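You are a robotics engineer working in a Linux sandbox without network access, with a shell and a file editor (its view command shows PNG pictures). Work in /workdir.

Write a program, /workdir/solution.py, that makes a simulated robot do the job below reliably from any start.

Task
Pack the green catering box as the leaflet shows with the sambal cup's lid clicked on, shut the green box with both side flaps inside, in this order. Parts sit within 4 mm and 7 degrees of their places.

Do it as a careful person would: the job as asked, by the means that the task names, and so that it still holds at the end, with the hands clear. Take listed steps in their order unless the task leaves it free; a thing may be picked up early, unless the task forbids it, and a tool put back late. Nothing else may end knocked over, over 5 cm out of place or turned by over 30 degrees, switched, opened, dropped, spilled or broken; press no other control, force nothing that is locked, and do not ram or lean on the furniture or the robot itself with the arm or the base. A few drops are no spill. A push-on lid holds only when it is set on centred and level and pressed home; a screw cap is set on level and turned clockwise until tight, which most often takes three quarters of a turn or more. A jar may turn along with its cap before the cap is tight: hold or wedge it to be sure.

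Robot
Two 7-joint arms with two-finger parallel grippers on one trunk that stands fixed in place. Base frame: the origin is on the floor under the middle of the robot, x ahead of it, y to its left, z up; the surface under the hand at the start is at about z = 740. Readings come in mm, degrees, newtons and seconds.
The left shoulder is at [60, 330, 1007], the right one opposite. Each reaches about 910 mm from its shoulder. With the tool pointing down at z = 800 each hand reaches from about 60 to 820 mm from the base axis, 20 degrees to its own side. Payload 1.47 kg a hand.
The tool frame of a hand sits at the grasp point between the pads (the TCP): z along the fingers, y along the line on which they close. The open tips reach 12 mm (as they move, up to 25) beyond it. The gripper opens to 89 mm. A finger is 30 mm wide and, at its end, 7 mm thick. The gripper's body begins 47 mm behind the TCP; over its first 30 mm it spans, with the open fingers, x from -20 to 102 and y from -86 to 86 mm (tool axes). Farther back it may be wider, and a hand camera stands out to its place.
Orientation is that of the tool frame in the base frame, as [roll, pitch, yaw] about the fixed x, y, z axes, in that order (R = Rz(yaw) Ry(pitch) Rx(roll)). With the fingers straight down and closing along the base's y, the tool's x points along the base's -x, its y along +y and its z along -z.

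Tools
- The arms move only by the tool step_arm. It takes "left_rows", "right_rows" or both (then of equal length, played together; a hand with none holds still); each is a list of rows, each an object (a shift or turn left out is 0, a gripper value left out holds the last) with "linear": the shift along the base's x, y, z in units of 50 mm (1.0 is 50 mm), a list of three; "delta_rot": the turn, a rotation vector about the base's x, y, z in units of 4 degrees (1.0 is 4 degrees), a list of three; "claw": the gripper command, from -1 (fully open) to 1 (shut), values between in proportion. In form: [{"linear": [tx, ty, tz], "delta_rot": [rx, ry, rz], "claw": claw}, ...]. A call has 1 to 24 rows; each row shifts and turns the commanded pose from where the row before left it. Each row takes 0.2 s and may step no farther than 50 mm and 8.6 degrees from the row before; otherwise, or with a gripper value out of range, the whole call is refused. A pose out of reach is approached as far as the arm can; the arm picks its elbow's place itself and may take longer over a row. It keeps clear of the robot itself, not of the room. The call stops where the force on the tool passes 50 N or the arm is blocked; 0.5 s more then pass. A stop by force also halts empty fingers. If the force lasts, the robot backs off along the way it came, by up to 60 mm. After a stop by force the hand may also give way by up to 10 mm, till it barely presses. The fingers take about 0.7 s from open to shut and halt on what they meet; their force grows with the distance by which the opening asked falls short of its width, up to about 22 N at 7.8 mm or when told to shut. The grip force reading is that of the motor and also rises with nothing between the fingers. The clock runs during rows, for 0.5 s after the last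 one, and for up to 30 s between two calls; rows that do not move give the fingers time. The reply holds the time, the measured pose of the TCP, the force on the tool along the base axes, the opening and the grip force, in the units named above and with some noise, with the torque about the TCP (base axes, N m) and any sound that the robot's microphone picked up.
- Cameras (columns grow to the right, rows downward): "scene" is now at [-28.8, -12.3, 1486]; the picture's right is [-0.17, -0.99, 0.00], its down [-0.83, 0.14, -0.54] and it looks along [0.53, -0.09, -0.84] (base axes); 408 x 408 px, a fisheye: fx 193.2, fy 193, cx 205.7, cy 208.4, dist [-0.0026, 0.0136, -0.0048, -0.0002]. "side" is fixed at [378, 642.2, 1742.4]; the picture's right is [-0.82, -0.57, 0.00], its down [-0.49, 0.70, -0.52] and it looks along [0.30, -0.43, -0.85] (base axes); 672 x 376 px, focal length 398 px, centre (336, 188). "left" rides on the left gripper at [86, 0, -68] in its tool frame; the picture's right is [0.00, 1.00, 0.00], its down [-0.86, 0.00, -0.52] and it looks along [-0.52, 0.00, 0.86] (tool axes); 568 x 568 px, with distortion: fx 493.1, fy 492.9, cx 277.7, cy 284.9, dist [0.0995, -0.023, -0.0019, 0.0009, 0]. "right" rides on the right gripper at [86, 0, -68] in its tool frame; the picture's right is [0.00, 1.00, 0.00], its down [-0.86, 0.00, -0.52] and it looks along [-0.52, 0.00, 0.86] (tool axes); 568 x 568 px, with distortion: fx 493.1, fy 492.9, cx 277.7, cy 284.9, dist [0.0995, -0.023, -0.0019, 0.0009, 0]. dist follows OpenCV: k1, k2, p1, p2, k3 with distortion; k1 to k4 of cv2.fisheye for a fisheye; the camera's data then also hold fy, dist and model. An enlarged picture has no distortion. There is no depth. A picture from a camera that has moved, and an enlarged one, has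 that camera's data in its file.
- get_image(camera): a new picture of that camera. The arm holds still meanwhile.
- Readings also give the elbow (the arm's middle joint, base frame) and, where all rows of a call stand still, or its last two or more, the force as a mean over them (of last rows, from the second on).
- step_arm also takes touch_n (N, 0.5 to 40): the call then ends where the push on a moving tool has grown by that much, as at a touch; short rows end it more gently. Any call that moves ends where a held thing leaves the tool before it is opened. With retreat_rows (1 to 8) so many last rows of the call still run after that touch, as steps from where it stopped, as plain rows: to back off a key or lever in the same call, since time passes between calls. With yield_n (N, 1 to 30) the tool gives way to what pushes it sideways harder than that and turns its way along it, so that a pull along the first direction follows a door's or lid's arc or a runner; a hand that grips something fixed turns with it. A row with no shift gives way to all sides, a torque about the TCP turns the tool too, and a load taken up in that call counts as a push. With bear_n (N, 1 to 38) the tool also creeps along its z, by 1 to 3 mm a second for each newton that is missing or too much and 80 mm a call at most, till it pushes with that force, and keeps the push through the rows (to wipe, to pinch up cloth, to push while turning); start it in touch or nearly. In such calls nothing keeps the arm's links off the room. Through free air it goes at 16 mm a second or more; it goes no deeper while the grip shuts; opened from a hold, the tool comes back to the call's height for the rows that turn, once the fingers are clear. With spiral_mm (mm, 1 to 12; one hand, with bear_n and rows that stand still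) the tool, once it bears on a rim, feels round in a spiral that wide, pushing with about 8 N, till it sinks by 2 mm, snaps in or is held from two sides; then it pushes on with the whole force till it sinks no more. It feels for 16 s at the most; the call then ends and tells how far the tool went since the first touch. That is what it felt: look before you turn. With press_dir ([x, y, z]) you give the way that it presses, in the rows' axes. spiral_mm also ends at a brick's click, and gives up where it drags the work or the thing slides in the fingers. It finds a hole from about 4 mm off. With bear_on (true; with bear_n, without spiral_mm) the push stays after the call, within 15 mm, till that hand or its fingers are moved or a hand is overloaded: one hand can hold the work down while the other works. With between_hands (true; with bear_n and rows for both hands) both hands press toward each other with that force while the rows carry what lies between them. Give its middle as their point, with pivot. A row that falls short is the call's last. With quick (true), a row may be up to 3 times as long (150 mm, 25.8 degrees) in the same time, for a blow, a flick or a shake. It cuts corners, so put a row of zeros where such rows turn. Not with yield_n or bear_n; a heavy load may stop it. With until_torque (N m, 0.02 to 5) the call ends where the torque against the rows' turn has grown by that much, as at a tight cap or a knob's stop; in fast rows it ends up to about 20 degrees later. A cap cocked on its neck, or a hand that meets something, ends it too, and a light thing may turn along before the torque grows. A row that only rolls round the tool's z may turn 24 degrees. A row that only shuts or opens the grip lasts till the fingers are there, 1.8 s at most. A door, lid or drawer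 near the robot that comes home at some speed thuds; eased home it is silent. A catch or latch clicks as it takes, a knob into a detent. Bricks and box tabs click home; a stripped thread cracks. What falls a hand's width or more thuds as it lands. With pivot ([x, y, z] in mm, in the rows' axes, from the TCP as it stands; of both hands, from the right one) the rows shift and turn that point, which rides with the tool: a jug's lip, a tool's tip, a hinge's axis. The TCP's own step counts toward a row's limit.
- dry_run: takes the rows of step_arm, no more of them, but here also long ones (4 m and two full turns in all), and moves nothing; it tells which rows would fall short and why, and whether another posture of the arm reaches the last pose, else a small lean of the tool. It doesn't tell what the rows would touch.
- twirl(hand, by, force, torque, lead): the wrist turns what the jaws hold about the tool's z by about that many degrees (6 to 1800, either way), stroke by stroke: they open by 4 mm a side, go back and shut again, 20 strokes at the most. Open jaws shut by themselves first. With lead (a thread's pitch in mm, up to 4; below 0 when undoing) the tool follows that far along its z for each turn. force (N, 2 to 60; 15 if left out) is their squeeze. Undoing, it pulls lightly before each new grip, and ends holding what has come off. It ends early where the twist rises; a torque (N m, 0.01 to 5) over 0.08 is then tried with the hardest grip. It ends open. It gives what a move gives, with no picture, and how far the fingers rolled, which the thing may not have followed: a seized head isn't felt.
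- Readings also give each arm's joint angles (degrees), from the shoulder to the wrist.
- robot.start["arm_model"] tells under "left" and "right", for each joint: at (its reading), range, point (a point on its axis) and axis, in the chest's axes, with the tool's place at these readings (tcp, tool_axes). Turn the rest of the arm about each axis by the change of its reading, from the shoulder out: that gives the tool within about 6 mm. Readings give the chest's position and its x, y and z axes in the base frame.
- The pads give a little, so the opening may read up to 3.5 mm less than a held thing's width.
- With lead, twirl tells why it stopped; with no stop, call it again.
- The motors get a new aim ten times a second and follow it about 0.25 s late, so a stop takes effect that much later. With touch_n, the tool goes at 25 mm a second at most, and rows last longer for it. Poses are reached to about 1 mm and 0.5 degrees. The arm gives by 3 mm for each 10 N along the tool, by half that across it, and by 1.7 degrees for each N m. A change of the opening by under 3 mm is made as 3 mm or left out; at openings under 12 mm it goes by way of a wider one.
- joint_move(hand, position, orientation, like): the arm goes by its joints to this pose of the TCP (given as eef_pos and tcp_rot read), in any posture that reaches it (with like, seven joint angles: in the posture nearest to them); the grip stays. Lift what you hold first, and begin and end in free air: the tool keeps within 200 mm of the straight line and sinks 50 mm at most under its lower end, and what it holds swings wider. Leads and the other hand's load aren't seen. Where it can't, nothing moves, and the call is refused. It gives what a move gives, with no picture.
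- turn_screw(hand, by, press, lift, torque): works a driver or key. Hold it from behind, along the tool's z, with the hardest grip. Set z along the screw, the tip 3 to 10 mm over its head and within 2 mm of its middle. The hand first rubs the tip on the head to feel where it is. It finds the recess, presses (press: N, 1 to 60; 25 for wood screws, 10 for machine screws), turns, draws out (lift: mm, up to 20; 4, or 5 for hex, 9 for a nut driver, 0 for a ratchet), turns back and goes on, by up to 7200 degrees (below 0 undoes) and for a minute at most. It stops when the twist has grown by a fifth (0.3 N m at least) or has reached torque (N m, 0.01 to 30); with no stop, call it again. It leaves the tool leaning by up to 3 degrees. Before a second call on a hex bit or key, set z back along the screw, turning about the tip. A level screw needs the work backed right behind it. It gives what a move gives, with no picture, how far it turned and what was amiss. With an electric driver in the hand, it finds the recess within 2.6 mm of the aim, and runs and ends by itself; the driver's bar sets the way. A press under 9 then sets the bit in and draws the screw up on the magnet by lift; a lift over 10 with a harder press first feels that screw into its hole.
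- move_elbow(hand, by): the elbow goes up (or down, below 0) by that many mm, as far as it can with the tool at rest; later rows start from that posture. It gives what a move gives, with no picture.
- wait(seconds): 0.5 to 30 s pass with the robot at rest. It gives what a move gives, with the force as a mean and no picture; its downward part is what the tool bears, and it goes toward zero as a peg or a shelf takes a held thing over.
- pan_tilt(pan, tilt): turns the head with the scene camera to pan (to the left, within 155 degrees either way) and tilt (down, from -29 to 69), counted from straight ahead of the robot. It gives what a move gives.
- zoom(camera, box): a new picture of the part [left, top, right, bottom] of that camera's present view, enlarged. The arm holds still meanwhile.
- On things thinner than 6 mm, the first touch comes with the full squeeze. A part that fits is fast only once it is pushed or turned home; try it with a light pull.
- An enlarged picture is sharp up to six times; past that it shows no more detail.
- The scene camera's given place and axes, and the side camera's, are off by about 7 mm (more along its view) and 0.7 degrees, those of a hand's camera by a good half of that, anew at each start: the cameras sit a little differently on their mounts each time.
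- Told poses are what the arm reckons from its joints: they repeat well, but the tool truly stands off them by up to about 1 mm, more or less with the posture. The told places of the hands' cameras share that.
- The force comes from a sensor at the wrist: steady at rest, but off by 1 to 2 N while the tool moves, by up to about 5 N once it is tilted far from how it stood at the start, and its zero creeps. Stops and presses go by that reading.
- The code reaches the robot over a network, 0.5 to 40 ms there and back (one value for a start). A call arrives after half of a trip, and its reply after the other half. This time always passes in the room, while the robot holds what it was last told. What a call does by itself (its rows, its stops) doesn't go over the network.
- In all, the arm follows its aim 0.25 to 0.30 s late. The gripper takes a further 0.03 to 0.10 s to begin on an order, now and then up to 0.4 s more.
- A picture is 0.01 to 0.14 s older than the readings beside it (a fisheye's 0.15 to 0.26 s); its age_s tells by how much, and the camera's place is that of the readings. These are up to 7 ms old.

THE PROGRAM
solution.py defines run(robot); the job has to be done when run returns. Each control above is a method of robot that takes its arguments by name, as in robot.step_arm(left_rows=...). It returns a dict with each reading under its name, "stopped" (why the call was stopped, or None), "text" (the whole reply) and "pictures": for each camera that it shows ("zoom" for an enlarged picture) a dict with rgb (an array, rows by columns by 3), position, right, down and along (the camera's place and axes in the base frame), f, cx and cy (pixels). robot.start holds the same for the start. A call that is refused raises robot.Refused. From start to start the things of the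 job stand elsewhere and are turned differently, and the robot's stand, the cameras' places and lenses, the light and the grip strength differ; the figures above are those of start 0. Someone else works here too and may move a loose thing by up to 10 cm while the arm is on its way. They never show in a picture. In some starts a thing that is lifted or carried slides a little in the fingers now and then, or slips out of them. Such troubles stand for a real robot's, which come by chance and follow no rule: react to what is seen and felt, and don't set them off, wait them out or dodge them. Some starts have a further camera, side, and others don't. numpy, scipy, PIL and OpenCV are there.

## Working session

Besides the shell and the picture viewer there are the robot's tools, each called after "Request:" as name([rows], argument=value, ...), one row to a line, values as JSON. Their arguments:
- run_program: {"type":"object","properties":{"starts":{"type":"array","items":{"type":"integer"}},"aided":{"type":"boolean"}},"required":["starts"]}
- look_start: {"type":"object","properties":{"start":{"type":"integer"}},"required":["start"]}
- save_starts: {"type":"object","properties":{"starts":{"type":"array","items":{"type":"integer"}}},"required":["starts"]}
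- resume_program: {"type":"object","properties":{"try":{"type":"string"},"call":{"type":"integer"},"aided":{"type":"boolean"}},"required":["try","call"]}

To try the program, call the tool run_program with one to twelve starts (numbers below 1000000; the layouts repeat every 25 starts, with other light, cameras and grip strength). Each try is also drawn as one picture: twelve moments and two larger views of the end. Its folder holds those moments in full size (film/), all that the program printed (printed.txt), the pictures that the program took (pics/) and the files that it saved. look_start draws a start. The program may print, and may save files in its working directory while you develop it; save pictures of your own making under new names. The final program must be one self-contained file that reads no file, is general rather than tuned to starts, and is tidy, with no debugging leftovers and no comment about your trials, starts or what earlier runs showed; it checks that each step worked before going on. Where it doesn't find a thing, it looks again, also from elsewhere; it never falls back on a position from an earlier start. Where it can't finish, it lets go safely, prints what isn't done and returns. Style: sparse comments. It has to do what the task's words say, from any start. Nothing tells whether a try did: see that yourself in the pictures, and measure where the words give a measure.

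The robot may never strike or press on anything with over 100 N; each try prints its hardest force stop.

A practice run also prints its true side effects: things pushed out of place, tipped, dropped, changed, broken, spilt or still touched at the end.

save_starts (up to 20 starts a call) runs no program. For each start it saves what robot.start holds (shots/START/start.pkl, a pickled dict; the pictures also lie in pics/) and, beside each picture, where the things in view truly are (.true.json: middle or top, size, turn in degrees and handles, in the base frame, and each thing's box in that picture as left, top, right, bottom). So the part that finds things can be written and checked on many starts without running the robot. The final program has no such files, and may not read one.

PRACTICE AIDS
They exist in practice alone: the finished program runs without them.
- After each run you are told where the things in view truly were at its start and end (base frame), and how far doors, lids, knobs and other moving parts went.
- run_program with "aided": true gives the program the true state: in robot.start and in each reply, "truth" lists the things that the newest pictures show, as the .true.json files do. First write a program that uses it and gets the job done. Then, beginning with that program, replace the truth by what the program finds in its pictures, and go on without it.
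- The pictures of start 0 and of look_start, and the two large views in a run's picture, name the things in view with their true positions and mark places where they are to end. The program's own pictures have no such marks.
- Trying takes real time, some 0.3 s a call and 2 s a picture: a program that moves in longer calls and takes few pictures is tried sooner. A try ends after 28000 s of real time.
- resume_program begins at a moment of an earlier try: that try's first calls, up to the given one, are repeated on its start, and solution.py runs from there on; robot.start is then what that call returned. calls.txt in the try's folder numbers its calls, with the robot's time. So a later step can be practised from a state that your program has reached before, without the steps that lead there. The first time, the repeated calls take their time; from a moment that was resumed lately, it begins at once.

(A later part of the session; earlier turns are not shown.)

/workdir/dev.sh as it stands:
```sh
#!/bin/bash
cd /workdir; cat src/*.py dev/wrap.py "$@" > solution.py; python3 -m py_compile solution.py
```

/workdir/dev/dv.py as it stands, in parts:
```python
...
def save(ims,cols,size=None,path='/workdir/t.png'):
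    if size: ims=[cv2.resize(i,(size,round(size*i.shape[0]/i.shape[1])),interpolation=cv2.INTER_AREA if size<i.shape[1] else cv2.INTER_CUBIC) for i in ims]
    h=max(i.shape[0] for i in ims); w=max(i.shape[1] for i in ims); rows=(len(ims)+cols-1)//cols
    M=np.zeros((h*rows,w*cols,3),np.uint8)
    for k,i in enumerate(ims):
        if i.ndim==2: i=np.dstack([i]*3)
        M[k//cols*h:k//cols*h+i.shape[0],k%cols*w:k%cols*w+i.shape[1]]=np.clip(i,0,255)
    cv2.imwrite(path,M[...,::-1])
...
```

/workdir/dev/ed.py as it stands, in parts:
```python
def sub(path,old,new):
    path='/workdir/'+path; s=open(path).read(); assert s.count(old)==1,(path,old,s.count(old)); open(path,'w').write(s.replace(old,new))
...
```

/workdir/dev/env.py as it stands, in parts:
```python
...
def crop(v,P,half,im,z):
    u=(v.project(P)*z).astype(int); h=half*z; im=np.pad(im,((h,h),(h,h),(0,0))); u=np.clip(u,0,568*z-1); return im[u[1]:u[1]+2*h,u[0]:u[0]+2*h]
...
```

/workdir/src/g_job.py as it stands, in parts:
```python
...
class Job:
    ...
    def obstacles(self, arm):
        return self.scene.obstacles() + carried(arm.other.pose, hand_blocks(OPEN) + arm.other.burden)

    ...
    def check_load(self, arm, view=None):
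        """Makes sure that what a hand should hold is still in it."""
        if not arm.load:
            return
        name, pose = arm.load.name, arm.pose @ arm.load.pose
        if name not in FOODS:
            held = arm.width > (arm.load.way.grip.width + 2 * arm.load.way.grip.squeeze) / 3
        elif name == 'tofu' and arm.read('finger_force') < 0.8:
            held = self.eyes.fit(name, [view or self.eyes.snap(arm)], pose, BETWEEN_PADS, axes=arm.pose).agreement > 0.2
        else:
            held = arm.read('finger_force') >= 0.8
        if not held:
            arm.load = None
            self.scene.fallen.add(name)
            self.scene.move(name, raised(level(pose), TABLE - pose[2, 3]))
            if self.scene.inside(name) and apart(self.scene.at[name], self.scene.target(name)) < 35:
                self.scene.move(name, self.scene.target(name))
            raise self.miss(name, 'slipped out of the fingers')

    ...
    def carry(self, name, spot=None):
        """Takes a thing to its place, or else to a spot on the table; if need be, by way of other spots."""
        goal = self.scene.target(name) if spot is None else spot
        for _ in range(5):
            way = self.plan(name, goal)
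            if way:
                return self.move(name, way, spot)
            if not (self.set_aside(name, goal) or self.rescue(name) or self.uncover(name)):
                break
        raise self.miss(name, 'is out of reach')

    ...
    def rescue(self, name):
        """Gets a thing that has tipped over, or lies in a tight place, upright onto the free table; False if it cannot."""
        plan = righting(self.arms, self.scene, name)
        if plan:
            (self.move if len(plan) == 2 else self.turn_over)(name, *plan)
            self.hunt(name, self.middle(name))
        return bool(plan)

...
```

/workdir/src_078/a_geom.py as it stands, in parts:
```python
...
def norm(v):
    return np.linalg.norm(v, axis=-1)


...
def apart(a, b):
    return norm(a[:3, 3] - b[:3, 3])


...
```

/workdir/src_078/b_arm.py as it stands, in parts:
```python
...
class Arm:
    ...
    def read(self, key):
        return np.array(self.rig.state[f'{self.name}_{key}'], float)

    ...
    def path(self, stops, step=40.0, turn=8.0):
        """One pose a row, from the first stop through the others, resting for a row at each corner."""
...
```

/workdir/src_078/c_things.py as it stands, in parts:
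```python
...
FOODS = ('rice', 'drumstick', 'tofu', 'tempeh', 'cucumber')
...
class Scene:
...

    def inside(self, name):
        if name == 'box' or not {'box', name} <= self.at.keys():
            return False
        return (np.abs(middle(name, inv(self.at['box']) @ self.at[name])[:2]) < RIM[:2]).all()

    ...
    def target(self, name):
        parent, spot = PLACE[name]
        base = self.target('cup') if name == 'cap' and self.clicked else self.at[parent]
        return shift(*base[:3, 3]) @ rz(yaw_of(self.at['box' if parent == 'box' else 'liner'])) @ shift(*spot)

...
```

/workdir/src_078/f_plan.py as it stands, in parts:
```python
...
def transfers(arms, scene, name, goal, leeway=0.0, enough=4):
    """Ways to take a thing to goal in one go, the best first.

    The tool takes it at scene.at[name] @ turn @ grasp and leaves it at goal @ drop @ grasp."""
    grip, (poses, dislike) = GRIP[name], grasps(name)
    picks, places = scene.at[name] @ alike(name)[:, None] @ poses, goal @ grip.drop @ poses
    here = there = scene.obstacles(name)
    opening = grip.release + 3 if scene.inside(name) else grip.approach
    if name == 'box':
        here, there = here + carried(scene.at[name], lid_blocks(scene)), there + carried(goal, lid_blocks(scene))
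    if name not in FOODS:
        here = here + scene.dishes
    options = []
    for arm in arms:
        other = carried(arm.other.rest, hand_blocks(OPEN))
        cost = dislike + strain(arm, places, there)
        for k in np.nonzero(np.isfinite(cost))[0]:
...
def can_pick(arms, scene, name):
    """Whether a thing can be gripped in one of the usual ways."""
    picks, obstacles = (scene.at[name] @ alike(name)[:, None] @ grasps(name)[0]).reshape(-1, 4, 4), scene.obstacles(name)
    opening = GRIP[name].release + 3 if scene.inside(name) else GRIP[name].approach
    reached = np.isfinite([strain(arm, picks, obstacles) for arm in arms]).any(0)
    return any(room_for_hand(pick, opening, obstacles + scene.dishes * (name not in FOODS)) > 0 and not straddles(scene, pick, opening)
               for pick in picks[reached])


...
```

```bash
cd /workdir; sed -n 200,300p src/f_plan.py; sed -n 1,58p src/c_things.py; sed -n '/    def put/,/inward = /p' src/g_job.py; grep -n "def tip" -A4 src/*.py; grep -n "def hand_blocks" -A14 src/*.py
```

```text
    return np.array([rx(roll) @ downward(0, lean) for lean, roll in ways]), np.abs(ways) @ (0.3, 1)


def footing(name, grasp, grip, rest):
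    """The cost of letting a thing go so that it comes to lie as rest says, and its pose then, above the origin."""
    (turns, dislike), unit_block = attitudes(), corners((-1, 1), (-1, 1), (-1, 1))
    hand = np.vstack([apply(pose, unit_block * half) for width in (grip.width, grip.release) for pose, half in hand_blocks(width)])
    ups, thing = turns[:, 2, :3], apply(inv(grasp), np.vstack(FORMS[name]))
    tilt = np.degrees(np.arccos(np.clip(ups @ (grasp if name in ROUND else rest @ grasp)[2, :3], -1, 1)))
    tilt = np.abs(tilt - tilt_of(rest) * (name in ROUND)) / (STEADY[name] if tilt_of(rest) < 1 else 8)
    fall = np.maximum((thing @ ups.T).min(0) - (hand @ ups.T).min(0) + 3, 0)
    cost = np.where((tilt < 1) & (fall < 9), 60 * tilt ** 2 + 1.5 * fall + dislike, np.inf)
    pose = turns[cost.argmin()] @ inv(grasp)
    return cost.min(), laid(name, shift(*-middle(name, pose)) @ pose, TABLE + fall[cost.argmin()])


def odd_transfers(arms, scene, name, rest):
    """Ways to take up a thing that lies awkwardly, the best first, each with the pose for letting it go."""
    pose, found = scene.at[name], []
    ways = [(dislike, tool, grip, *footing(name, inv(pose) @ tool, grip, rest)) for dislike, tool, grip in odd_grasps(name, pose)]
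    ways = [(dislike + cost, tool, grip, release) for dislike, tool, grip, cost, release in ways if np.isfinite(cost)]
    for arm in arms if ways else ():
        tools = np.array([way[1] for way in ways])
        obstacles = scene.obstacles(name) + carried(arm.other.rest, hand_blocks(OPEN))
        for (cost, tool, grip, release), more in zip(ways, strain(arm, tools, obstacles) + shunned(scene, tools)):
            for out, opening in itertools.product((UP, -tool[:3, 2]), (grip.approach, grip.release + 4)) if np.isfinite(more) else ():
                gap, above = room_for_hand(tool, opening, obstacles, out), hover(pose, inv(pose) @ tool, out)
                if (gap > 0.5 and not straddles(scene, tool, opening) and room_for_hand(above, opening, obstacles) > min(gap + 2, 5)
                        and arm.solve(above, SPARE, obstacles)[1][0]):
                    more += 3 * (8 - min(gap, 8)) + grip.approach - opening + 30 * (room_for_hand(tool, opening, scene.dishes, out) < 0)
                    found.append((Transfer(cost + more, arm, np.eye(4), inv(pose) @ tool, grip._replace(approach=opening), out), release))
                    break
    return sorted(found, key=lambda pair: pair[0].cost)


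def landings(scene, name, way, release):
    """Free places at which the tool can let go of a thing, the best first."""
    obstacles = scene.obstacles(name) + scene.dishes + carried(way.arm.other.rest, hand_blocks(OPEN))
    places = [spot[:2, 3] for spot in side_spots(scene, name) if abs(yaw_of(spot)) < 1]
    poses = np.array([shift(*place) @ rz(yaw) @ release for place in places for yaw in range(0, 360, 30)])
    costs = strain(way.arm, poses @ way.grasp, obstacles) + np.arange(len(poses)) // 12 * 2
    for k in np.argsort(costs)[:60]:
        if np.isfinite(costs[k]) and room_for_hand(poses[k] @ way.grasp, way.grip.approach, obstacles) > 1:
            yield poses[k]


def rescue_plan(arms, scene, name, detour=True):
    """A transfer and a spot by which a thing gets upright onto the free table, or else lies better for that."""
    sides = [rest for lying in LYING.get(name, []) if tilt_of(lying) < 100 for rest in (lying, inv(lying))]
    upturned = [rx(180)] if tilt_of(scene.at[name]) > 150 else []
    for rest in [np.eye(4)] + (sides + upturned) * detour:
        for way, release in odd_transfers(arms, scene, name, rest)[:6]:
            for spot in itertools.islice(landings(scene, name, way, release), 6):
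                if carrying_route(scene, name, way, spot) and (
                        not 80 < tilt_of(rest) < 100 or rescue_plan(arms, scene.after(name, laid(name, spot, TABLE)), name, False)):
                    return way, spot
    return None


def handover(arms, scene, name):
    """How an upturned cap goes from hand to hand: the first transfer, the poses it passes, the second transfer, and a spot."""
    def own_side(way, release):
        return next(landings(scene.after(name, shift(450, 250 * way.arm.side, TABLE)), name, way, release), None)

    obstacles, grip = scene.obstacles(name), GRIP[name]
    for first, release in odd_transfers(arms, scene, name, ry(180))[:24:3]:
        taker, heading, stage = first.arm.other, bearing(first.grasp[:3, 1]), own_side(first, release)
        seconds = [Transfer(0, taker, np.eye(4), pinch((0, 0, 1.5), heading + turn, 0, grip.width), grip, UP) for turn in (0, 180)]
        meetings = np.array([shift(x, 0, TABLE + 320) @ rz(yaw) @ rx(-90 * taker.side) @ rz(roll)
                             for x in (400, 480) for yaw in (-25, 0, 25) for roll in range(0, 360, 15)])
        costs = np.array([sum(strain(way.arm, meetings @ way.grasp, obstacles) + 100 * (meetings @ way.grasp)[:, 2, 1] ** 4
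                              for way in (first, second)) for second in seconds])
        k, m = np.unravel_index(costs.argmin(), costs.shape)
        spot = own_side(seconds[k], shift(z=TABLE))
        if (np.isfinite(costs[k, m]) and stage is not None and spot is not None and carrying_route(scene, name, first, stage)
                and carrying_route(scene.after(name, stage), name, first._replace(out=UP), meetings[m])):
            return first, (stage, meetings[m]), seconds[k], spot
    return None


def righting(arms, scene, name):
    upturned = name == 'cap' and tilt_of(scene.at[name]) > 120
    return name in STEADY and (handover if upturned else rescue_plan)(arms, scene, name)


def finger_rest(arms, scene, name):
    """The best arm, and its pose, for laying the shut fingers on top of a thing in the box."""
    base = shift(*scene.at[name][:2, 3], scene.target(name)[2, 3]) @ rz(yaw_of(scene.at['liner']))
    top = (-17, 0, 30) if name == 'drumstick' else (0, 0, SIZE[name][2] - 0.5)
    ways = [(heading, roll) for heading in (0, 180) for roll in (0, 10 if heading == 0 else -10)]
    poses = np.array([base @ pinch(top, heading, 0, 0, roll=roll) for heading, roll in ways])
    others = scene.obstacles(name)
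    cost = [2 * abs(roll) + 10 * max(3 - room_for_hand(pose, 0, others), 0) for pose, (_, roll) in zip(poses, ways)]
    costs = np.array([cost + strain(arm, poses, others) for arm in arms])
    best, k = np.unravel_index(costs.argmin(), costs.shape)
    return (arms[best], poses[k]) if costs.min() < 100 else None


def lid_blocks(scene):
    return [scene.shape('box')[k] for k in (1, 4, 5, 8, 9)]



# ---------------------------------------------------------------- the things, each with its origin in the middle of its base

RIM = (105.5, 69.1, 56.7)
FOOT = (95, 62.8)
LID = (101.9, 139.5)
LID_AT_REST = 105.0
ALMOST_IN = 65.0
HALF_SHUT = 48.0
FOLDED = 98.0
SPRUNG = 52.0
FLAP = [(0, 22.5), (18, 20), (26, 12), (47.5, 15), (47.5, 73), (0, 136)]
DIVIDERS = [((-23.7, -58), (-23.7, 58)), ((-23.7, 8.2), (86, 8.2)), ((-86, -23.6), (-23.7, -23.6)),
            ((26.3, -58), (26.3, 8.2)), ((59, -58), (59, 8.2))]
EDGES = [(-86.7, -58.8), (86.7, -58.8), (86.7, 58.8), (-86.7, 58.8)]
WALLS = [(a, b, 19.3) for a, b in DIVIDERS] + [(a, b, 25.5) for a, b in zip(EDGES, EDGES[1:] + EDGES[:1])]
SIZE = {'box': (211, 138, 57), 'liner': (176, 120, 26), 'rice': (54, 75, 40), 'drumstick': (98, 42, 32), 'cup': (40, 40, 30),
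        'cap': (45, 45, 10), 'tofu': (27, 56, 29), 'tempeh': (21, 57, 32), 'cucumber': (55, 26, 25)}
PLACE = {'liner': ('box', (0, 0, 1)), 'rice': ('liner', (-55.8, 17.7, 3)), 'drumstick': ('liner', (30.9, 33.5, 3)),
         'cup': ('liner', (0.4, -24.5, 3)), 'cap': ('cup', (0, 0, 23)), 'tofu': ('liner', (42.4, -25, 3)),
         'tempeh': ('liner', (72.8, -25, 3)), 'cucumber': ('liner', (-55.6, -40.8, 3))}
ORDER = ('liner', 'drumstick', 'rice', 'cup', 'cap', 'tofu', 'tempeh', 'cucumber')
THINGS = ('box',) + ORDER
ROUND = ('cup', 'cap')
FOODS = ('rice', 'drumstick', 'tofu', 'tempeh', 'cucumber')
# How a thing may come to lie after a fall, and from what tilt it drops back onto its base.
LYING = {'rice': [ry(82), ry(-82)], 'drumstick': [rx(75), rx(-75)], 'cup': [ry(85), ry(180)], 'tofu': [ry(90)], 'tempeh': [ry(90)]}
STEADY = {'rice': 25, 'drumstick': 40, 'cup': 12, 'cap': 30, 'tofu': 18, 'tempeh': 10, 'cucumber': 30}


def middle(name, pose):
    return apply(pose, (0, 0, SIZE[name][2] / 2))


def lid_frame(angle):
    """In the box's frame; the lid runs along -y from its hinge, and is shut at 0."""
    return shift(0, *RIM[1:]) @ rx(-angle)


def flap_frame(side, angle, fold):
    return lid_frame(angle) @ shift(side * LID[0]) @ ry(side * fold)


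def box_blocks(angle, *folds):
    parts = [block((-FOOT[0], FOOT[0]), (-FOOT[1], FOOT[1]), (0, 1)),
             block((-LID[0], LID[0]), (-LID[1] - 3, 0), (-0.5, 4), lid_frame(angle))]
    for side, fold in zip((-1, 1), folds):
        flap = flap_frame(side, angle, fold)
        parts += [block((-1, 0), (-66, 66), (0, 58), rz(90 - 90 * side) @ shift(FOOT[0]) @ ry(10.9)),
                  block((-1, 0), (-101, 101), (0, 57.4), rz(90 * side) @ shift(FOOT[1]) @ ry(7)),
                  block((0, side * 47.5), (-78, -13), (-0.5, 3), flap),
                  block((0, side * 24), (-115, -78), (-0.5, 3), flap)]
    return parts


def solid(name):
    x, y, z = np.array(SIZE[name]) / (2, 2, 1)
    def put(self, arm, spot=None):
        """Sets the load down in its place, or else at a spot on the table, and lets go."""
        name, grip, goal = arm.load.name, arm.load.way.grip, self.aim(arm, spot)
        if name == 'cap' and spot is None and not self.scene.clicked:
            self.click(arm, goal)
        else:
            self.lower(arm, goal, spot is None)
        self.scene.move(name, self.scene.target(name) if spot is None else spot)
        arm.grip(grip.release if spot is None else max(grip.approach, min(grip.release + 10, OPEN)))
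        arm.load = None
        self.step(arm, arm.pose @ shift(z=-12), raised(arm.pose @ shift(z=-12), HOVER - 12), step=20)

    def lower(self, arm, goal, in_box):
        """Brings the load down to goal; where it lands on a divider, or a finger on the rim, it tries a little to the side."""
        across = unit(goal[:3, 1] * (1, 1, 0))
        inward = across * np.sign(across @ (self.scene.at['box'] - goal)[:3, 3]) if in_box else across
src/a_geom.py:157:def tip(width):
src/a_geom.py-158-    """How far the finger tips reach beyond the TCP."""
src/a_geom.py-159-    return np.sqrt(55 ** 2 - (width / 2 - 9) ** 2) - 29.9
src/a_geom.py-160-
src/a_geom.py-161-
src/a_geom.py:180:def hand_blocks(width):
src/a_geom.py-181-    return finger_blocks(width) + BODY
```

```bash
cd /workdir; cat > /tmp/chk2.py <<'E'
import numpy as np,sys
P=dict(liner=(0,0),rice=(-55.8,17.7),cuc=(-55.6,-40.8),drum=(30.9,33.5),cup=(0.4,-24.5),tofu=(42.4,-25),temp=(72.8,-25))
def check(D):
  for s,v in D.items():
    out=[]
    for ref in (0,1):
        b=v[ref]; a=np.radians(b[2]); R=np.array([[np.cos(a),np.sin(a)],[-np.sin(a),np.cos(a)]])
        e={n:(np.linalg.norm(R@(np.array(t[:2])-b[:2])-p), abs((t[2]-b[2]+90)%180-90) if len(t)>2 else 0) for (n,p),t in zip(P.items(),v[1:]) if t}
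        w=max(e,key=lambda n:e[n][0]); out.append(f"{'box liner'.split()[ref]}: worst {w} {e[w][0]:.1f} mm, turn {max(x[1] for x in e.values()):.0f}")
    print(s,*out,'not listed:',[n for n,t in zip(P,v[1:]) if not t],sep=' | ')
E
python3 - <<'E'
import sys; sys.path.insert(0,'/tmp')
from chk2 import check
check({
168:((435,0,-90),(437,-1,-91),(455,55,91),(398,55,90),(471,-32,-89),(412,-1),(412,-43,90),(410,-75,-88)),
169:((435,37,-90),(436,37,-90),(453,93,90),(398,94,88),(469,5,-91),(410,38),(410,-4,-88),(410,-35,-88)),
171:((460,36,-89),(460,34,-89),(476,92,91),(418,90,90),(494,4,-88),(435,35),(436,-8,-88),None),
172:((433,0,-90),(432,-1,-91),(451,56,91),(393,56,89),(467,-33,-91),(408,0),(408,-42,-90),(407,-74,-90)),
173:((398,-2,-91),(398,-2,-90),(413,54,90),(354,55,-89),(429,-33,-89),(370,-3),(370,-44,-89),(369,-74,-90)),
174:((398,-1,-90),(398,-1,-90),(415,55,90),None,(432,-32,-92),(373,0),(374,-43,-89),(372,-73,-91)),
175:((400,1,-90),(399,1,-89),(417,58,92),(357,57,-89),(434,-29,-89),(375,1),(375,-42,-88),(376,-72,-90)),
176:((466,34,-90),(467,34,-90),(484,90,91),(425,89,90),(500,3,-88),(441,34),(441,-8,91),(442,-38,90)),
177:((367,-1,-90),(367,-3,-91),(385,54,90),(326,54,90),(402,-34,-90),(341,-3),(343,-44,-90),(342,-75,-91)),
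178:((462,-1,-74),(461,-1,-74),(463,58,-74),(407,40,105),(502,-21,-72),(437,-8),(449,-49,-72),(457,-78,-75)),
179:((400,1,-89),(397,1,-89),(417,58,91),(357,56,91),(432,-30,-89),(374,1),(374,-42,-88),(374,-72,-89))})
from PIL import Image, ImageDraw
W=Image.new('RGB',(1600,1200))
for i,s in enumerate(range(168,180)):
    im=Image.open(f'/workdir/runs/078_start{s}/film.png').convert('RGB').crop((760,600,1160,1000)); ImageDraw.Draw(im).text((4,4),str(s),fill='red'); W.paste(im,(i%4*400,i//4*400))
W.save('/tmp/m.png')
E
python3 - <<'E'
exec(open('/workdir/dev/ed.py').read())
sub('src/c_things.py','''    def inside(self, name):
''','''    def rims(self, name):
        """The dishes, except for a food that still lies well within its own."""
        untouched = name in FOODS and any(norm((dish - self.at[name])[:2, 3]) < 12 for dish, _ in self.dishes)
        return [] if untouched or self.inside(name) else self.dishes

    def inside(self, name):
''')
sub('src/f_plan.py','''    here = there = scene.obstacles(name)
''','''    there = scene.obstacles(name)
    here = there + scene.rims(name)
''')
sub('src/f_plan.py','''    if name not in FOODS:
        here = here + scene.dishes
''','')
sub('src/f_plan.py','obstacles + scene.dishes * (name not in FOODS))','obstacles + scene.rims(name))')
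sub('src/g_job.py','''        goal = self.scene.target(name) if spot is None else spot
        for _ in range(5):
''','''        goal = self.scene.target(name) if spot is None else spot
        if sum(apart(pose, self.scene.at[name]) < 45 for pose in self.scene.failed) in (2, 4, 6):  # the usual grips do not get it
            self.rescue(name)
        for _ in range(5):
''')
E
grep -n "dishes" src/*.py; grep -n "def apart" -A3 src/a_geom.py; cat dev/wrap.py | head -70
```

```text
168 | box: worst cuc 3.8 mm, turn 2 | liner: worst temp 1.8 mm, turn 3 | not listed: | []
169 | box: worst cuc 4.0 mm, turn 2 | liner: worst cuc 3.1 mm, turn 2 | not listed: | []
171 | box: worst liner 2.0 mm, turn 1 | liner: worst rice 2.0 mm, turn 1 | not listed: | ['temp']
172 | box: worst drum 2.2 mm, turn 1 | liner: worst drum 2.1 mm, turn 2 | not listed: | []
173 | box: worst cuc 4.2 mm, turn 2 | liner: worst temp 4.1 mm, turn 1 | not listed: | []
174 | box: worst cup 1.5 mm, turn 2 | liner: worst cup 1.5 mm, turn 2 | not listed: | ['cuc']
175 | box: worst cuc 2.2 mm, turn 2 | liner: worst rice 1.6 mm, turn 1 | not listed: | []
176 | box: worst temp 1.3 mm, turn 2 | liner: worst cup 1.6 mm, turn 2 | not listed: | []
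177 | box: worst drum 2.6 mm, turn 1 | liner: worst drum 2.1 mm, turn 1 | not listed: | []
178 | box: worst cup 1.6 mm, turn 2 | liner: worst cuc 1.3 mm, turn 2 | not listed: | []
179 | box: worst liner 3.0 mm, turn 1 | liner: worst rice 3.4 mm, turn 1 | not listed: | []
src/c_things.py:80:        self.at, self.trodden, self.dishes, self.failed, self.fallen = {}, [], [], [], set()
src/c_things.py:104:        """The dishes, except for a food that still lies well within its own."""
src/c_things.py:105:        untouched = name in FOODS and any(norm((dish - self.at[name])[:2, 3]) < 12 for dish, _ in self.dishes)
src/c_things.py:106:        return [] if untouched or self.inside(name) else self.dishes
src/c_things.py:148:        away = min((norm((dish[:3, 3] - point)[:2]) for dish, _ in self.dishes), default=0 if name in FOODS else np.inf)
src/e_eyes.py:34:    if name in PALE:  # the steel dishes have this hue too, but are not light from every side
src/f_plan.py:228:                    more += 3 * (8 - min(gap, 8)) + grip.approach - opening + 30 * (room_for_hand(tool, opening, scene.dishes, out) < 0)
src/f_plan.py:236:    obstacles = scene.obstacles(name) + scene.dishes + carried(way.arm.other.rest, hand_blocks(OPEN))
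src/f_plan.py:321:    others, spots = scene.blocks('box', *loose, *scene.contents()) + scene.dishes, []
src/f_plan.py:339:    obstacles, others = scene.obstacles('box') + carried(box, lid_blocks(scene)), scene.blocks('box', *scene.contents()) + scene.dishes
src/f_plan.py:353:    others, spots = scene.blocks(name) + scene.dishes + list(reserved), []
src/g_job.py:154:        self.scene.dishes = [block((-72, 72), (-72, 72), (-4, 8), self.scene.at[name]) for name in FOODS]
67:def apart(a, b):
68-    return norm(a[:3, 3] - b[:3, 3])
69-
70-


# ================= dev only
import pickle, time as _time, traceback
np.set_printoptions(precision=1, suppress=True, linewidth=200)
SHORT={'green catering box':'box','divided liner':'liner','paper rice parcel':'rice','fried drumstick':'drumstick','sambal cup':'cup','sambal cup lid':'cap','fried tofu':'tofu','fried tempeh':'tempeh','baby cucumber':'cucumber'}
BEGAN=_time.time(); WALL=[2100]
TRACE=open('trace.txt','w'); TR={}; HELD=set(); LOG=open('log.txt','w'); SHOTS=[]; J=[None]; NC=[0]; CTX=[]
def log(*a): print(f"[{NC[0]} {J[0].rig.state['time']:.0f}]",*a,file=LOG,flush=True)
def tpose(n):
    t=TR[n]; return shift(*t['centre'][:2],t['centre'][2]-t['size'][2]/2)@rz(t['yaw'])
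def terr(n,P):
    if n not in TR or P is None: return ''
    T=tpose(n); per=360 if n in('box','liner','drumstick') else 180
    d=apply(P,(0,0,TR[n]['size'][2]/2))-TR[n]['centre']; d=d@level(P)[:3,:3]
    return f"err {d} "+('' if n in ROUND else f"{(yaw_of(P)-yaw_of(T)+per/2)%per-per/2:.1f}")
KNOWN={'stopped','text','time','chest position','chest axes','head pan, tilt','truth','arm_model','pictures'}|{h+'_'+k for h in('left','right') for k in('eef_pos','tcp_rot','contact_force','mean force','ft_torque','grip_width','finger_force','joint angles','elbow')}|{'taken'}|{h+" joints allow a turn about the tool's z of" for h in('left','right')}; SAID=set()
def joints(): return ' '.join(a.name[0]+str(a.read('joint angles').round().astype(int).tolist()).replace(' ','') for a in J[0].arms)
_call=Rig.call
def call(self,tool,**k):
    if _time.time()-BEGAN>WALL[0]: raise RuntimeError('wall time is up')
    t0=self.state['time']; r=_call(self,tool,**k); NC[0]+=1
    if tool!='get_image':
        hs=[a for a in self.arms if a.name+'_rows' in k or k.get('hand')==a.name]
        print(NC[0],'/'.join(CTX[-2:]),tool[:5],max([len(k.get(a.name+'_rows',[])) for a in self.arms]),f"{r['time']-t0:.1f}s",*[f"{a.name[0]} {a.pose[:3,3].round(1)} {a.read('joint angles').round().astype(int).tolist()} w{a.width} g{a.read('finger_force')} F{a.force}" for a in hs],file=TRACE,flush=True)
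    for t in r.get('truth') or []:
        n=SHORT.get(t['name'],t['name']); o=TR.get(n)
        if o and n in SIZE and n not in HELD and not any(a.load and a.load.name==n for a in self.arms) and norm(np.subtract(t['centre'],o['centre']))>8: log('  MOVED',n,o['centre'],'->',t['centre'],t['yaw'],t['tilt'],'/'.join(CTX))
        if n in HELD and not any(a.load and a.load.name==n for a in self.arms): HELD.discard(n)
        TR[n]=t
    HELD.update(a.load.name for a in self.arms if a.load)
    if r.get('stopped'): log('STOP',tool,r['stopped'][:200],joints())
    extra=set(r)-KNOWN
    lines=[l for l in r['text'].split('\n') if l and l.split(':')[0] not in KNOWN and not l.startswith('stopped')]
    for l in lines:
        key=''.join(c for c in l if not c.isdigit())[:40]
        if key not in SAID or 'sound' in l or 'hear' in l: SAID.add(key); log('TEXT',tool,l[:260])
    return r
Rig.call=call
_snap=Eyes.snap
def snap(self,arm):
    v=_snap(self,arm); v.index=len(SHOTS)
    pic=dict(v.picture); pic['rgb']=cv2.imencode('.png',np.asarray(pic['rgb']))[1]
    SHOTS.append(dict(tool=v.tool.copy(),hand=arm.name,pic=pic,width=arm.width,truth=dict(TR),at=dict(self.scene.at),load=arm.load and tuple(arm.load[:2]),near=v.near,hinges=self.scene.hinges.copy(),ctx=list(CTX),call=NC[0],mount=arm.mount,grey=arm.grey,packed=self.scene.contents()))
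    if arm.load and arm.load.name in TR: log('  held',v.index,terr(arm.load.name,v.tool@arm.load.pose),'tilt',TR[arm.load.name].get('tilt'),arm.width,arm.read('finger_force'),'J3',arm.read('joint angles')[2])
    return v
Eyes.snap=snap
_fit=Eyes.fit
def fit(self,name,views,guess,*a,**k):
    f=_fit(self,name,views,guess,*a,**k)
    if not CTX or CTX[-1] not in('search','locate','hollow_up'): log('  fit',name,[v.index for v in views],f'{f.agreement:.2f} moved {apart(f.pose,guess):.1f}',terr(name,f.pose),f.hinges if name=='box' else '')
    return f
Eyes.fit=fit
def traced(cls,fn,after=None,quiet=False):
    f=getattr(cls,fn)
    def g(self,*a,**k):
        CTX.append(fn); t=_time.process_time()
        if not quiet: log(fn,*[x if isinstance(x,str) else x.name for x in a if isinstance(x,(str,Arm))])
        try: r=f(self,*a,**k)
        except Trouble as e: log('TROUBLE in',fn,e); raise
        finally: CTX.pop()
        if after: after(self,r,*a)
        return r
    setattr(cls,fn,g)
traced(Eyes,'search',lambda s,r,n,v,*a:log('  search',n,len(v),f'{r[0][0]:.2f}',terr(n,r[0].pose)) if 'locate' not in CTX else 0,True)
traced(Eyes,'calibrate',lambda s,r,*a:log('  mounts',*[np.r_[(inv(m.told_mount)@m.mount)[:3,3],10*turn_between(m.told_mount,m.mount)] for m in s.rig.arms],terr('box',s.scene.at.get('box'))))
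def desc(G): return f"{round(bearing(G[:3,1])+90)%360}/{np.degrees(np.arcsin(G[2,0])):.0f}"
traced(Job,'take',lambda s,r,n,w:log('  took',w.arm.name,desc(w.grasp),f'cost {w.cost:.0f} width {w.arm.width} force {w.arm.read("finger_force")}'))
traced(Eyes,'locate',lambda s,r,n,v,p:log('  LOCATE',n,[w.index for w in v],f'{r.agreement:.2f}',r.pose is not None and f"tilt {tilt_of(r.pose):.0f} true {TR.get(n,{}).get('tilt')} err {middle(n,r.pose)-TR.get(n,{}).get('centre',0)} in {s.scene.after(n,r.pose).inside(n)}"),True)
traced(Eyes,'hollow_up',lambda s,r,*a:log('  HOLLOW',np.array(r)*100,TR.get('cap',{}).get('tilt')),True)
```

View /tmp/m.png

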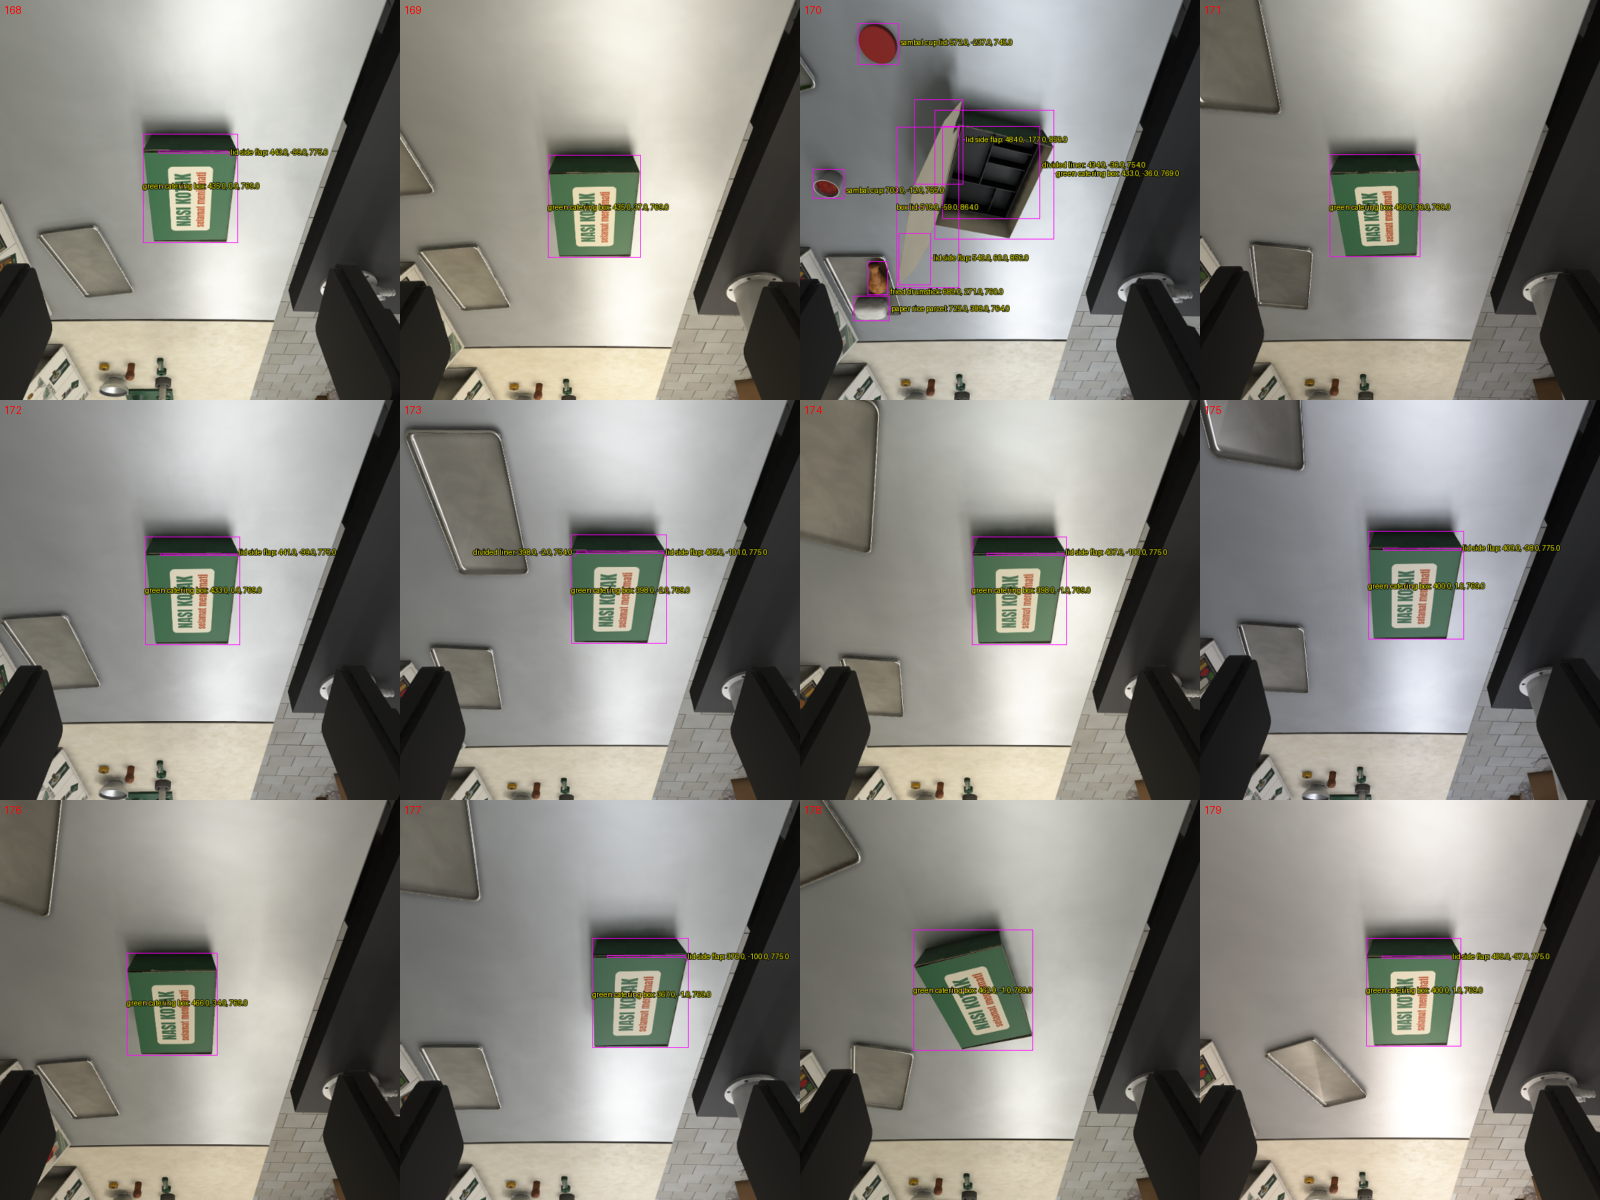

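```bash
cd /workdir; sed -n 70,140p dev/wrap.py; ./dev.sh
```

```text
traced(Eyes,'hollow_up',lambda s,r,*a:log('  HOLLOW',np.array(r)*100,TR.get('cap',{}).get('tilt')),True)
_plan=rescue_plan
def rescue_plan(arms,scene,name,detour=True):
    t=_time.process_time(); r=_plan(arms,scene,name,detour)
    if detour:
        pickle.dump(dict(scene=vars(scene),start=START,wall=arms[0].rig.wall,name=name),open(f'rescue_{NC[0]}.pkl','wb'))
        log('  RESCUE',name,f'{_time.process_time()-t:.0f}s',r and f"{r[0].arm.name} cost {r[0].cost:.0f} pick {desc(scene.at[name]@r[0].grasp)} place {desc(r[1]@r[0].grasp)} tilt {tilt_of(r[1]):.0f} at {r[1][:3,3]} w {r[0].grip.width:.0f}/{r[0].grip.approach:.0f} out {r[0].out}")
    return r
traced(Job,'tucked',lambda s,r:log('  tucked',r))
for fn in ('survey','rescue','unload','bring','put','hunt','set_aside','set_box','shut','inspect','nudge','slide','click','press_cap','look_round_box','unfork','recover','tuck_in','press_lid','bend_lid','turn_over','lower','drag_box','uncover'): traced(Job,fn)
def result(n):
    if n not in TR or 'box' not in TR: return '?'
    B=tpose('box'); want=Scene(); want.at['box']=B; want.at['liner']=want.target('liner'); want.at['cup']=want.target('cup'); W=want.target(n); per=360 if n in('liner','drumstick') else 180
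    return f"{n[:4]}{apply(inv(W),TR[n]['centre'])-(0,0,TR[n]['size'][2]/2)}"+('' if n in ROUND else f"{(TR[n]['yaw']-yaw_of(B)+per/2)%per-per/2:.0f}")
def packed(s,r,n):
    log('  ALL',*[result(m) for m in s.scene.contents()])
    log('  RESULT',result(n),'believed',s.scene.error(n),joints()); pickle.dump(dict(wall=s.rig.wall,at=s.scene.at,trodden=s.scene.trodden,hinges=s.scene.hinges,clicked=s.scene.clicked,dishes=s.scene.dishes,mounts=[(a.mount,a.told_mount,a.grey) for a in s.arms],start=START),open(f'state_{NC[0]}.pkl','wb'))
traced(Job,'pack',packed)
_grip=Arm.grip
def peek(arm,tag):
    n=arm.load.name; J[0].eyes.snap(arm)
    if n in TR and n!='box': log('  '+tag,result(n),'tilt',TR[n]['tilt'],'box',TR['box']['centre'],TR['box']['yaw'],result('liner'),'lid',TR.get('box lid',{}).get('now'),'hand',arm.name[0],desc(inv(arm.load.pose)))
def grip(self,w):
    let=self.load and TR and CTX and CTX[-1]=='put'
    if let: peek(self,'BEFORE')
    r=_grip(self,w)
    if let: J[0].rig.call('wait',seconds=0.5); peek(self,'AFTER')
    if w<55 and w!=GRIP['box'].approach and w not in(18,44,40) and CTX and CTX[-1] in ('take','tuck_in','press_lid'): log('  grip',w,self.width,self.read('finger_force'))
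    return r
Arm.grip=grip
_creep=Job.creep
def creep(self,arm,depth,idle,done,*a):
    z=arm.pose[:3,3]; n=NC[0]; r=_creep(self,arm,depth,idle,done,*a); log('  creep',depth,r,NC[0]-n,arm.pose[:3,3]-z,arm.force-idle,self.rig.heard[-30:]); return r
Job.creep=creep
_check=Job.check_load
def check_load(self,arm,view=None):
    if not arm.load: return
    n=arm.load.name; P=arm.pose@arm.load.pose; O=arm.load.origin
    try: return _check(self,arm,view)
    except Trouble:
        J[0].rig.call('wait',seconds=1); J[0].rig.call('get_image',camera='scene'); J[0].eyes.snap(arm); t=TR.get(n,{})
        log('  SLIP',n,CTX,'from',O[:3,3],'at',P[:3,3],'lies',t.get('centre'),t.get('yaw'),'tilt',t.get('tilt'),t.get('foot_top_z'),'box',self.scene.at.get('box',np.eye(4))[:2,3]); raise
Job.check_load=check_load
_swing=Arm.swing
def swing(self,pose,like):
    q=self.read('joint angles'); r=_swing(self,pose,like)
    if np.abs(self.read('joint angles')-like).max()>25: log('  POSTURE',self.name,q.round(),'like',like.round(),'got',self.read('joint angles').round(),pose[:3,3].round())
    return r
Arm.swing=swing
_travel=Job.travel
def travel(self,arm,*goals,**k):
    try: return _travel(self,arm,*goals,**k)
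    except Trouble as e:
        if 'no free way' in str(e):
            log('  NOWAY',arm.name,arm.pose[:3,3],joints(),goals[0][:3,3],len(goals)); pickle.dump(dict(scene=vars(self.scene),state={k:v for k,v in self.rig.state.items() if k!='pictures'},arm=arm.name,goals=goals,wall=self.rig.wall,load=arm.load and tuple(arm.load[:4])+(None,)),open(f'noway_{NC[0]}.pkl','wb'))
        raise
Job.travel=travel
_init=Job.__init__
def init(self,robot): _init(self,robot); J[0]=self
Job.__init__=init
_run=run
def run(robot):
    global START
    START={k:v for k,v in robot.start.items() if k!='pictures'}; START['pictures']={h:robot.start['pictures'][h] for h in ('left','right') if h in robot.start.get('pictures',{})}
    t=_time.process_time()
    try: _run(robot)
    except Exception: log(traceback.format_exc()); print(traceback.format_exc()[-300:])
    pickle.dump(dict(shots=SHOTS,start=START),open('shots.pkl','wb'))
    print(f"t={J[0].rig.state['time']:.0f} cpu={_time.process_time()-t:.0f}",*([result(n) for n in ORDER] if TR else []))
```

Request:
run_program(starts=[170,173], aided=true)

```text
start 170: the program ran to its end; ended at 1018 s after 637 calls; force stops 0; side effects: none; picture: runs/079_start170/film.png
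truly, at the start (base frame, mm): green catering box middle [504.0, -25.0, 769.0], turned 33.0 degrees; divided liner middle [492.0, 235.0, 753.0], turned 120.0 degrees; paper rice parcel middle [720.0, 388.0, 764.0], turned -93.0 degrees; baby cucumber middle [734.0, -212.0, 756.0], turned 7.0 degrees; fried drumstick middle [715.0, 278.0, 760.0], turned -85.0 degrees; sambal cup middle [703.0, -12.0, 755.0], turned 127.0 degrees; fried tofu middle [753.0, -274.0, 758.0], turned -78.0 degrees; fried tempeh middle [771.0, -334.0, 760.0], turned -69.0 degrees; sambal cup lid middle [572.0, -237.0, 745.0], turned 168.0 degrees; box lid middle [457.0, 47.0, 865.0], turned to -8.1 degrees (shut 97.0, open 0.0); lid side flap middle [355.0, -22.0, 856.0], turned to -0.0 degrees (shut 101.0, open 0.0); lid side flap middle [561.0, 113.0, 856.0], turned to -0.0 degrees (shut 101.0, open 0.0); shallow steel dish middle [717.0, 323.0, 746.0], turned -93.0 degrees; shallow steel dish middle [753.0, -274.0, 746.0], turned -73.0 degrees
truly, at the end (base frame, mm): green catering box middle [428.0, -33.0, 769.0], turned -105.0 degrees; divided liner middle [428.0, -33.0, 754.0], turned -105.0 degrees; paper rice parcel middle [460.0, 16.0, 763.0], turned 76.0 degrees; baby cucumber middle [403.0, 31.0, 756.0], turned 75.0 degrees; fried drumstick middle [454.0, -72.0, 760.0], turned -103.0 degrees; sambal cup middle [404.0, -28.0, 758.0], turned 22.0 degrees; fried tofu middle [394.0, -66.0, 758.0], turned 77.0 degrees; fried tempeh middle [385.0, -97.0, 759.0], turned 76.0 degrees; sambal cup lid middle [404.0, -28.0, 772.0], turned 175.0 degrees; lid side flap middle [412.0, -131.0, 775.0], turned to 96.9 degrees (shut 101.0, open 0.0)
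truly, parts that move: box lid turns from 97 (shut) to 0 (open) degrees: -8.1 at the start, -11.7 to 98 on the way, 98 at the end; lid side flap turns from 101 (shut) to 0 (open) degrees: -0 at the start, -0 to -0 on the way, -0 at the end; lid side flap turns from 101 (shut) to 0 (open) degrees: -0 at the start, -0 to -0 on the way, -0 at the end; lid side flap turns from 101 (shut) to 0 (open) degrees: -0 at the start, -0 to 96.9 on the way, 96.9 at the end; lid side flap turns from 101 (shut) to 0 (open) degrees: -0 at the start, -0 to -0 on the way, -0 at the end; lid side flap turns from 101 (shut) to 0 (open) degrees: -0 at the start, -0 to -0 on the way, -0 at the end; lid side flap turns from 101 (shut) to 0 (open) degrees: -0 at the start, -0 to -0 on the way, -0 at the end; lid side flap turns from 101 (shut) to 0 (open) degrees: -0 at the start, -0 to -0 on the way, -0 at the end
The box is packed and shut.
t=1018 cpu=97 line[ 0.   0.  -0.5]0 drum[ 0.   1.7 -0.5]2 rice[ 0.2  0.5 -1.5]1 cup[ 1.   0.  -1.5] cap[ 1.   0.  -0.5] tofu[-1.7  0.7 -1. ]2 temp[ 0.1  0.  -1.5]1 cucu[ 0.3  0.1 -1. ]0

start 173: the program ran to its end; ended at 954 s after 600 calls; force stops 0; side effects: none; picture: runs/079_start173/film.png
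truly, at the start (base frame, mm): green catering box middle [417.0, 98.0, 769.0], turned -111.0 degrees; divided liner middle [459.0, 361.0, 753.0], turned 3.0 degrees; paper rice parcel middle [730.0, 368.0, 764.0], turned -95.0 degrees; baby cucumber middle [604.0, -73.0, 756.0], turned -9.0 degrees; fried drumstick middle [720.0, 259.0, 760.0], turned -87.0 degrees; sambal cup middle [797.0, -142.0, 755.0], turned -89.0 degrees; fried tofu middle [605.0, -138.0, 758.0], turned -94.0 degrees; fried tempeh middle [607.0, -201.0, 760.0], turned -85.0 degrees; sambal cup lid middle [401.0, -198.0, 745.0], turned 141.0 degrees; lid side flap middle [450.0, -47.0, 856.0], turned to -0.0 degrees (shut 101.0, open 0.0); box lid middle [497.0, 67.0, 865.0], turned to -8.1 degrees (shut 97.0, open 0.0); lid side flap middle [540.0, 182.0, 856.0], turned to -0.0 degrees (shut 101.0, open 0.0); shallow steel dish middle [605.0, -138.0, 746.0], turned -89.0 degrees
truly, at the end (base frame, mm): green catering box middle [398.0, 0.0, 769.0], turned -90.0 degrees; divided liner middle [396.0, 0.0, 754.0], turned -90.0 degrees; paper rice parcel middle [415.0, 56.0, 763.0], turned 90.0 degrees; baby cucumber middle [355.0, 55.0, 756.0], turned 90.0 degrees; fried drumstick middle [432.0, -30.0, 760.0], turned -89.0 degrees; sambal cup middle [371.0, 0.0, 758.0], turned 171.0 degrees; fried tofu middle [373.0, -43.0, 758.0], turned -89.0 degrees; fried tempeh middle [370.0, -73.0, 759.0], turned -90.0 degrees; sambal cup lid middle [371.0, 0.0, 772.0], turned -163.0 degrees; lid side flap middle [407.0, -99.0, 775.0], turned to 96.9 degrees (shut 101.0, open 0.0); lid side flap middle [406.0, 99.0, 775.0], turned to 96.9 degrees (shut 101.0, open 0.0)
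truly, parts that move: lid side flap turns from 101 (shut) to 0 (open) degrees: -0 at the start, -0 to -0 on the way, -0 at the end; box lid turns from 97 (shut) to 0 (open) degrees: -8.1 at the start, -10.6 to 98 on the way, 98 at the end; lid side flap turns from 101 (shut) to 0 (open) degrees: -0 at the start, -0 to -0 on the way, -0 at the end; lid side flap turns from 101 (shut) to 0 (open) degrees: -0 at the start, -0 to -0 on the way, -0 at the end; lid side flap turns from 101 (shut) to 0 (open) degrees: -0 at the start, -0 to -0 on the way, -0 at the end; lid side flap turns from 101 (shut) to 0 (open) degrees: -0 at the start, -0 to -0 on the way, -0 at the end; lid side flap turns from 101 (shut) to 0 (open) degrees: -0 at the start, -0 to -0 on the way, -0 at the end; lid side flap turns from 101 (shut) to 0 (open) degrees: -0 at the start, -0 to -0 on the way, -0 at the end
Trying again: the liner slipped out of the fingers
The box is packed and shut.
t=954 cpu=94 line[-0.  -2.  -0.5]0 drum[-0.9  0.5 -0.5]1 rice[-0.2 -0.7 -1.5]0 cup[-0.4 -2.5 -1.5] cap[-0.4 -2.5 -0.5] tofu[ 0.6  0.  -1. ]1 temp[ 0.2 -3.  -1.5]-0 cucu[ 0.6 -2.2 -1. ]0
```

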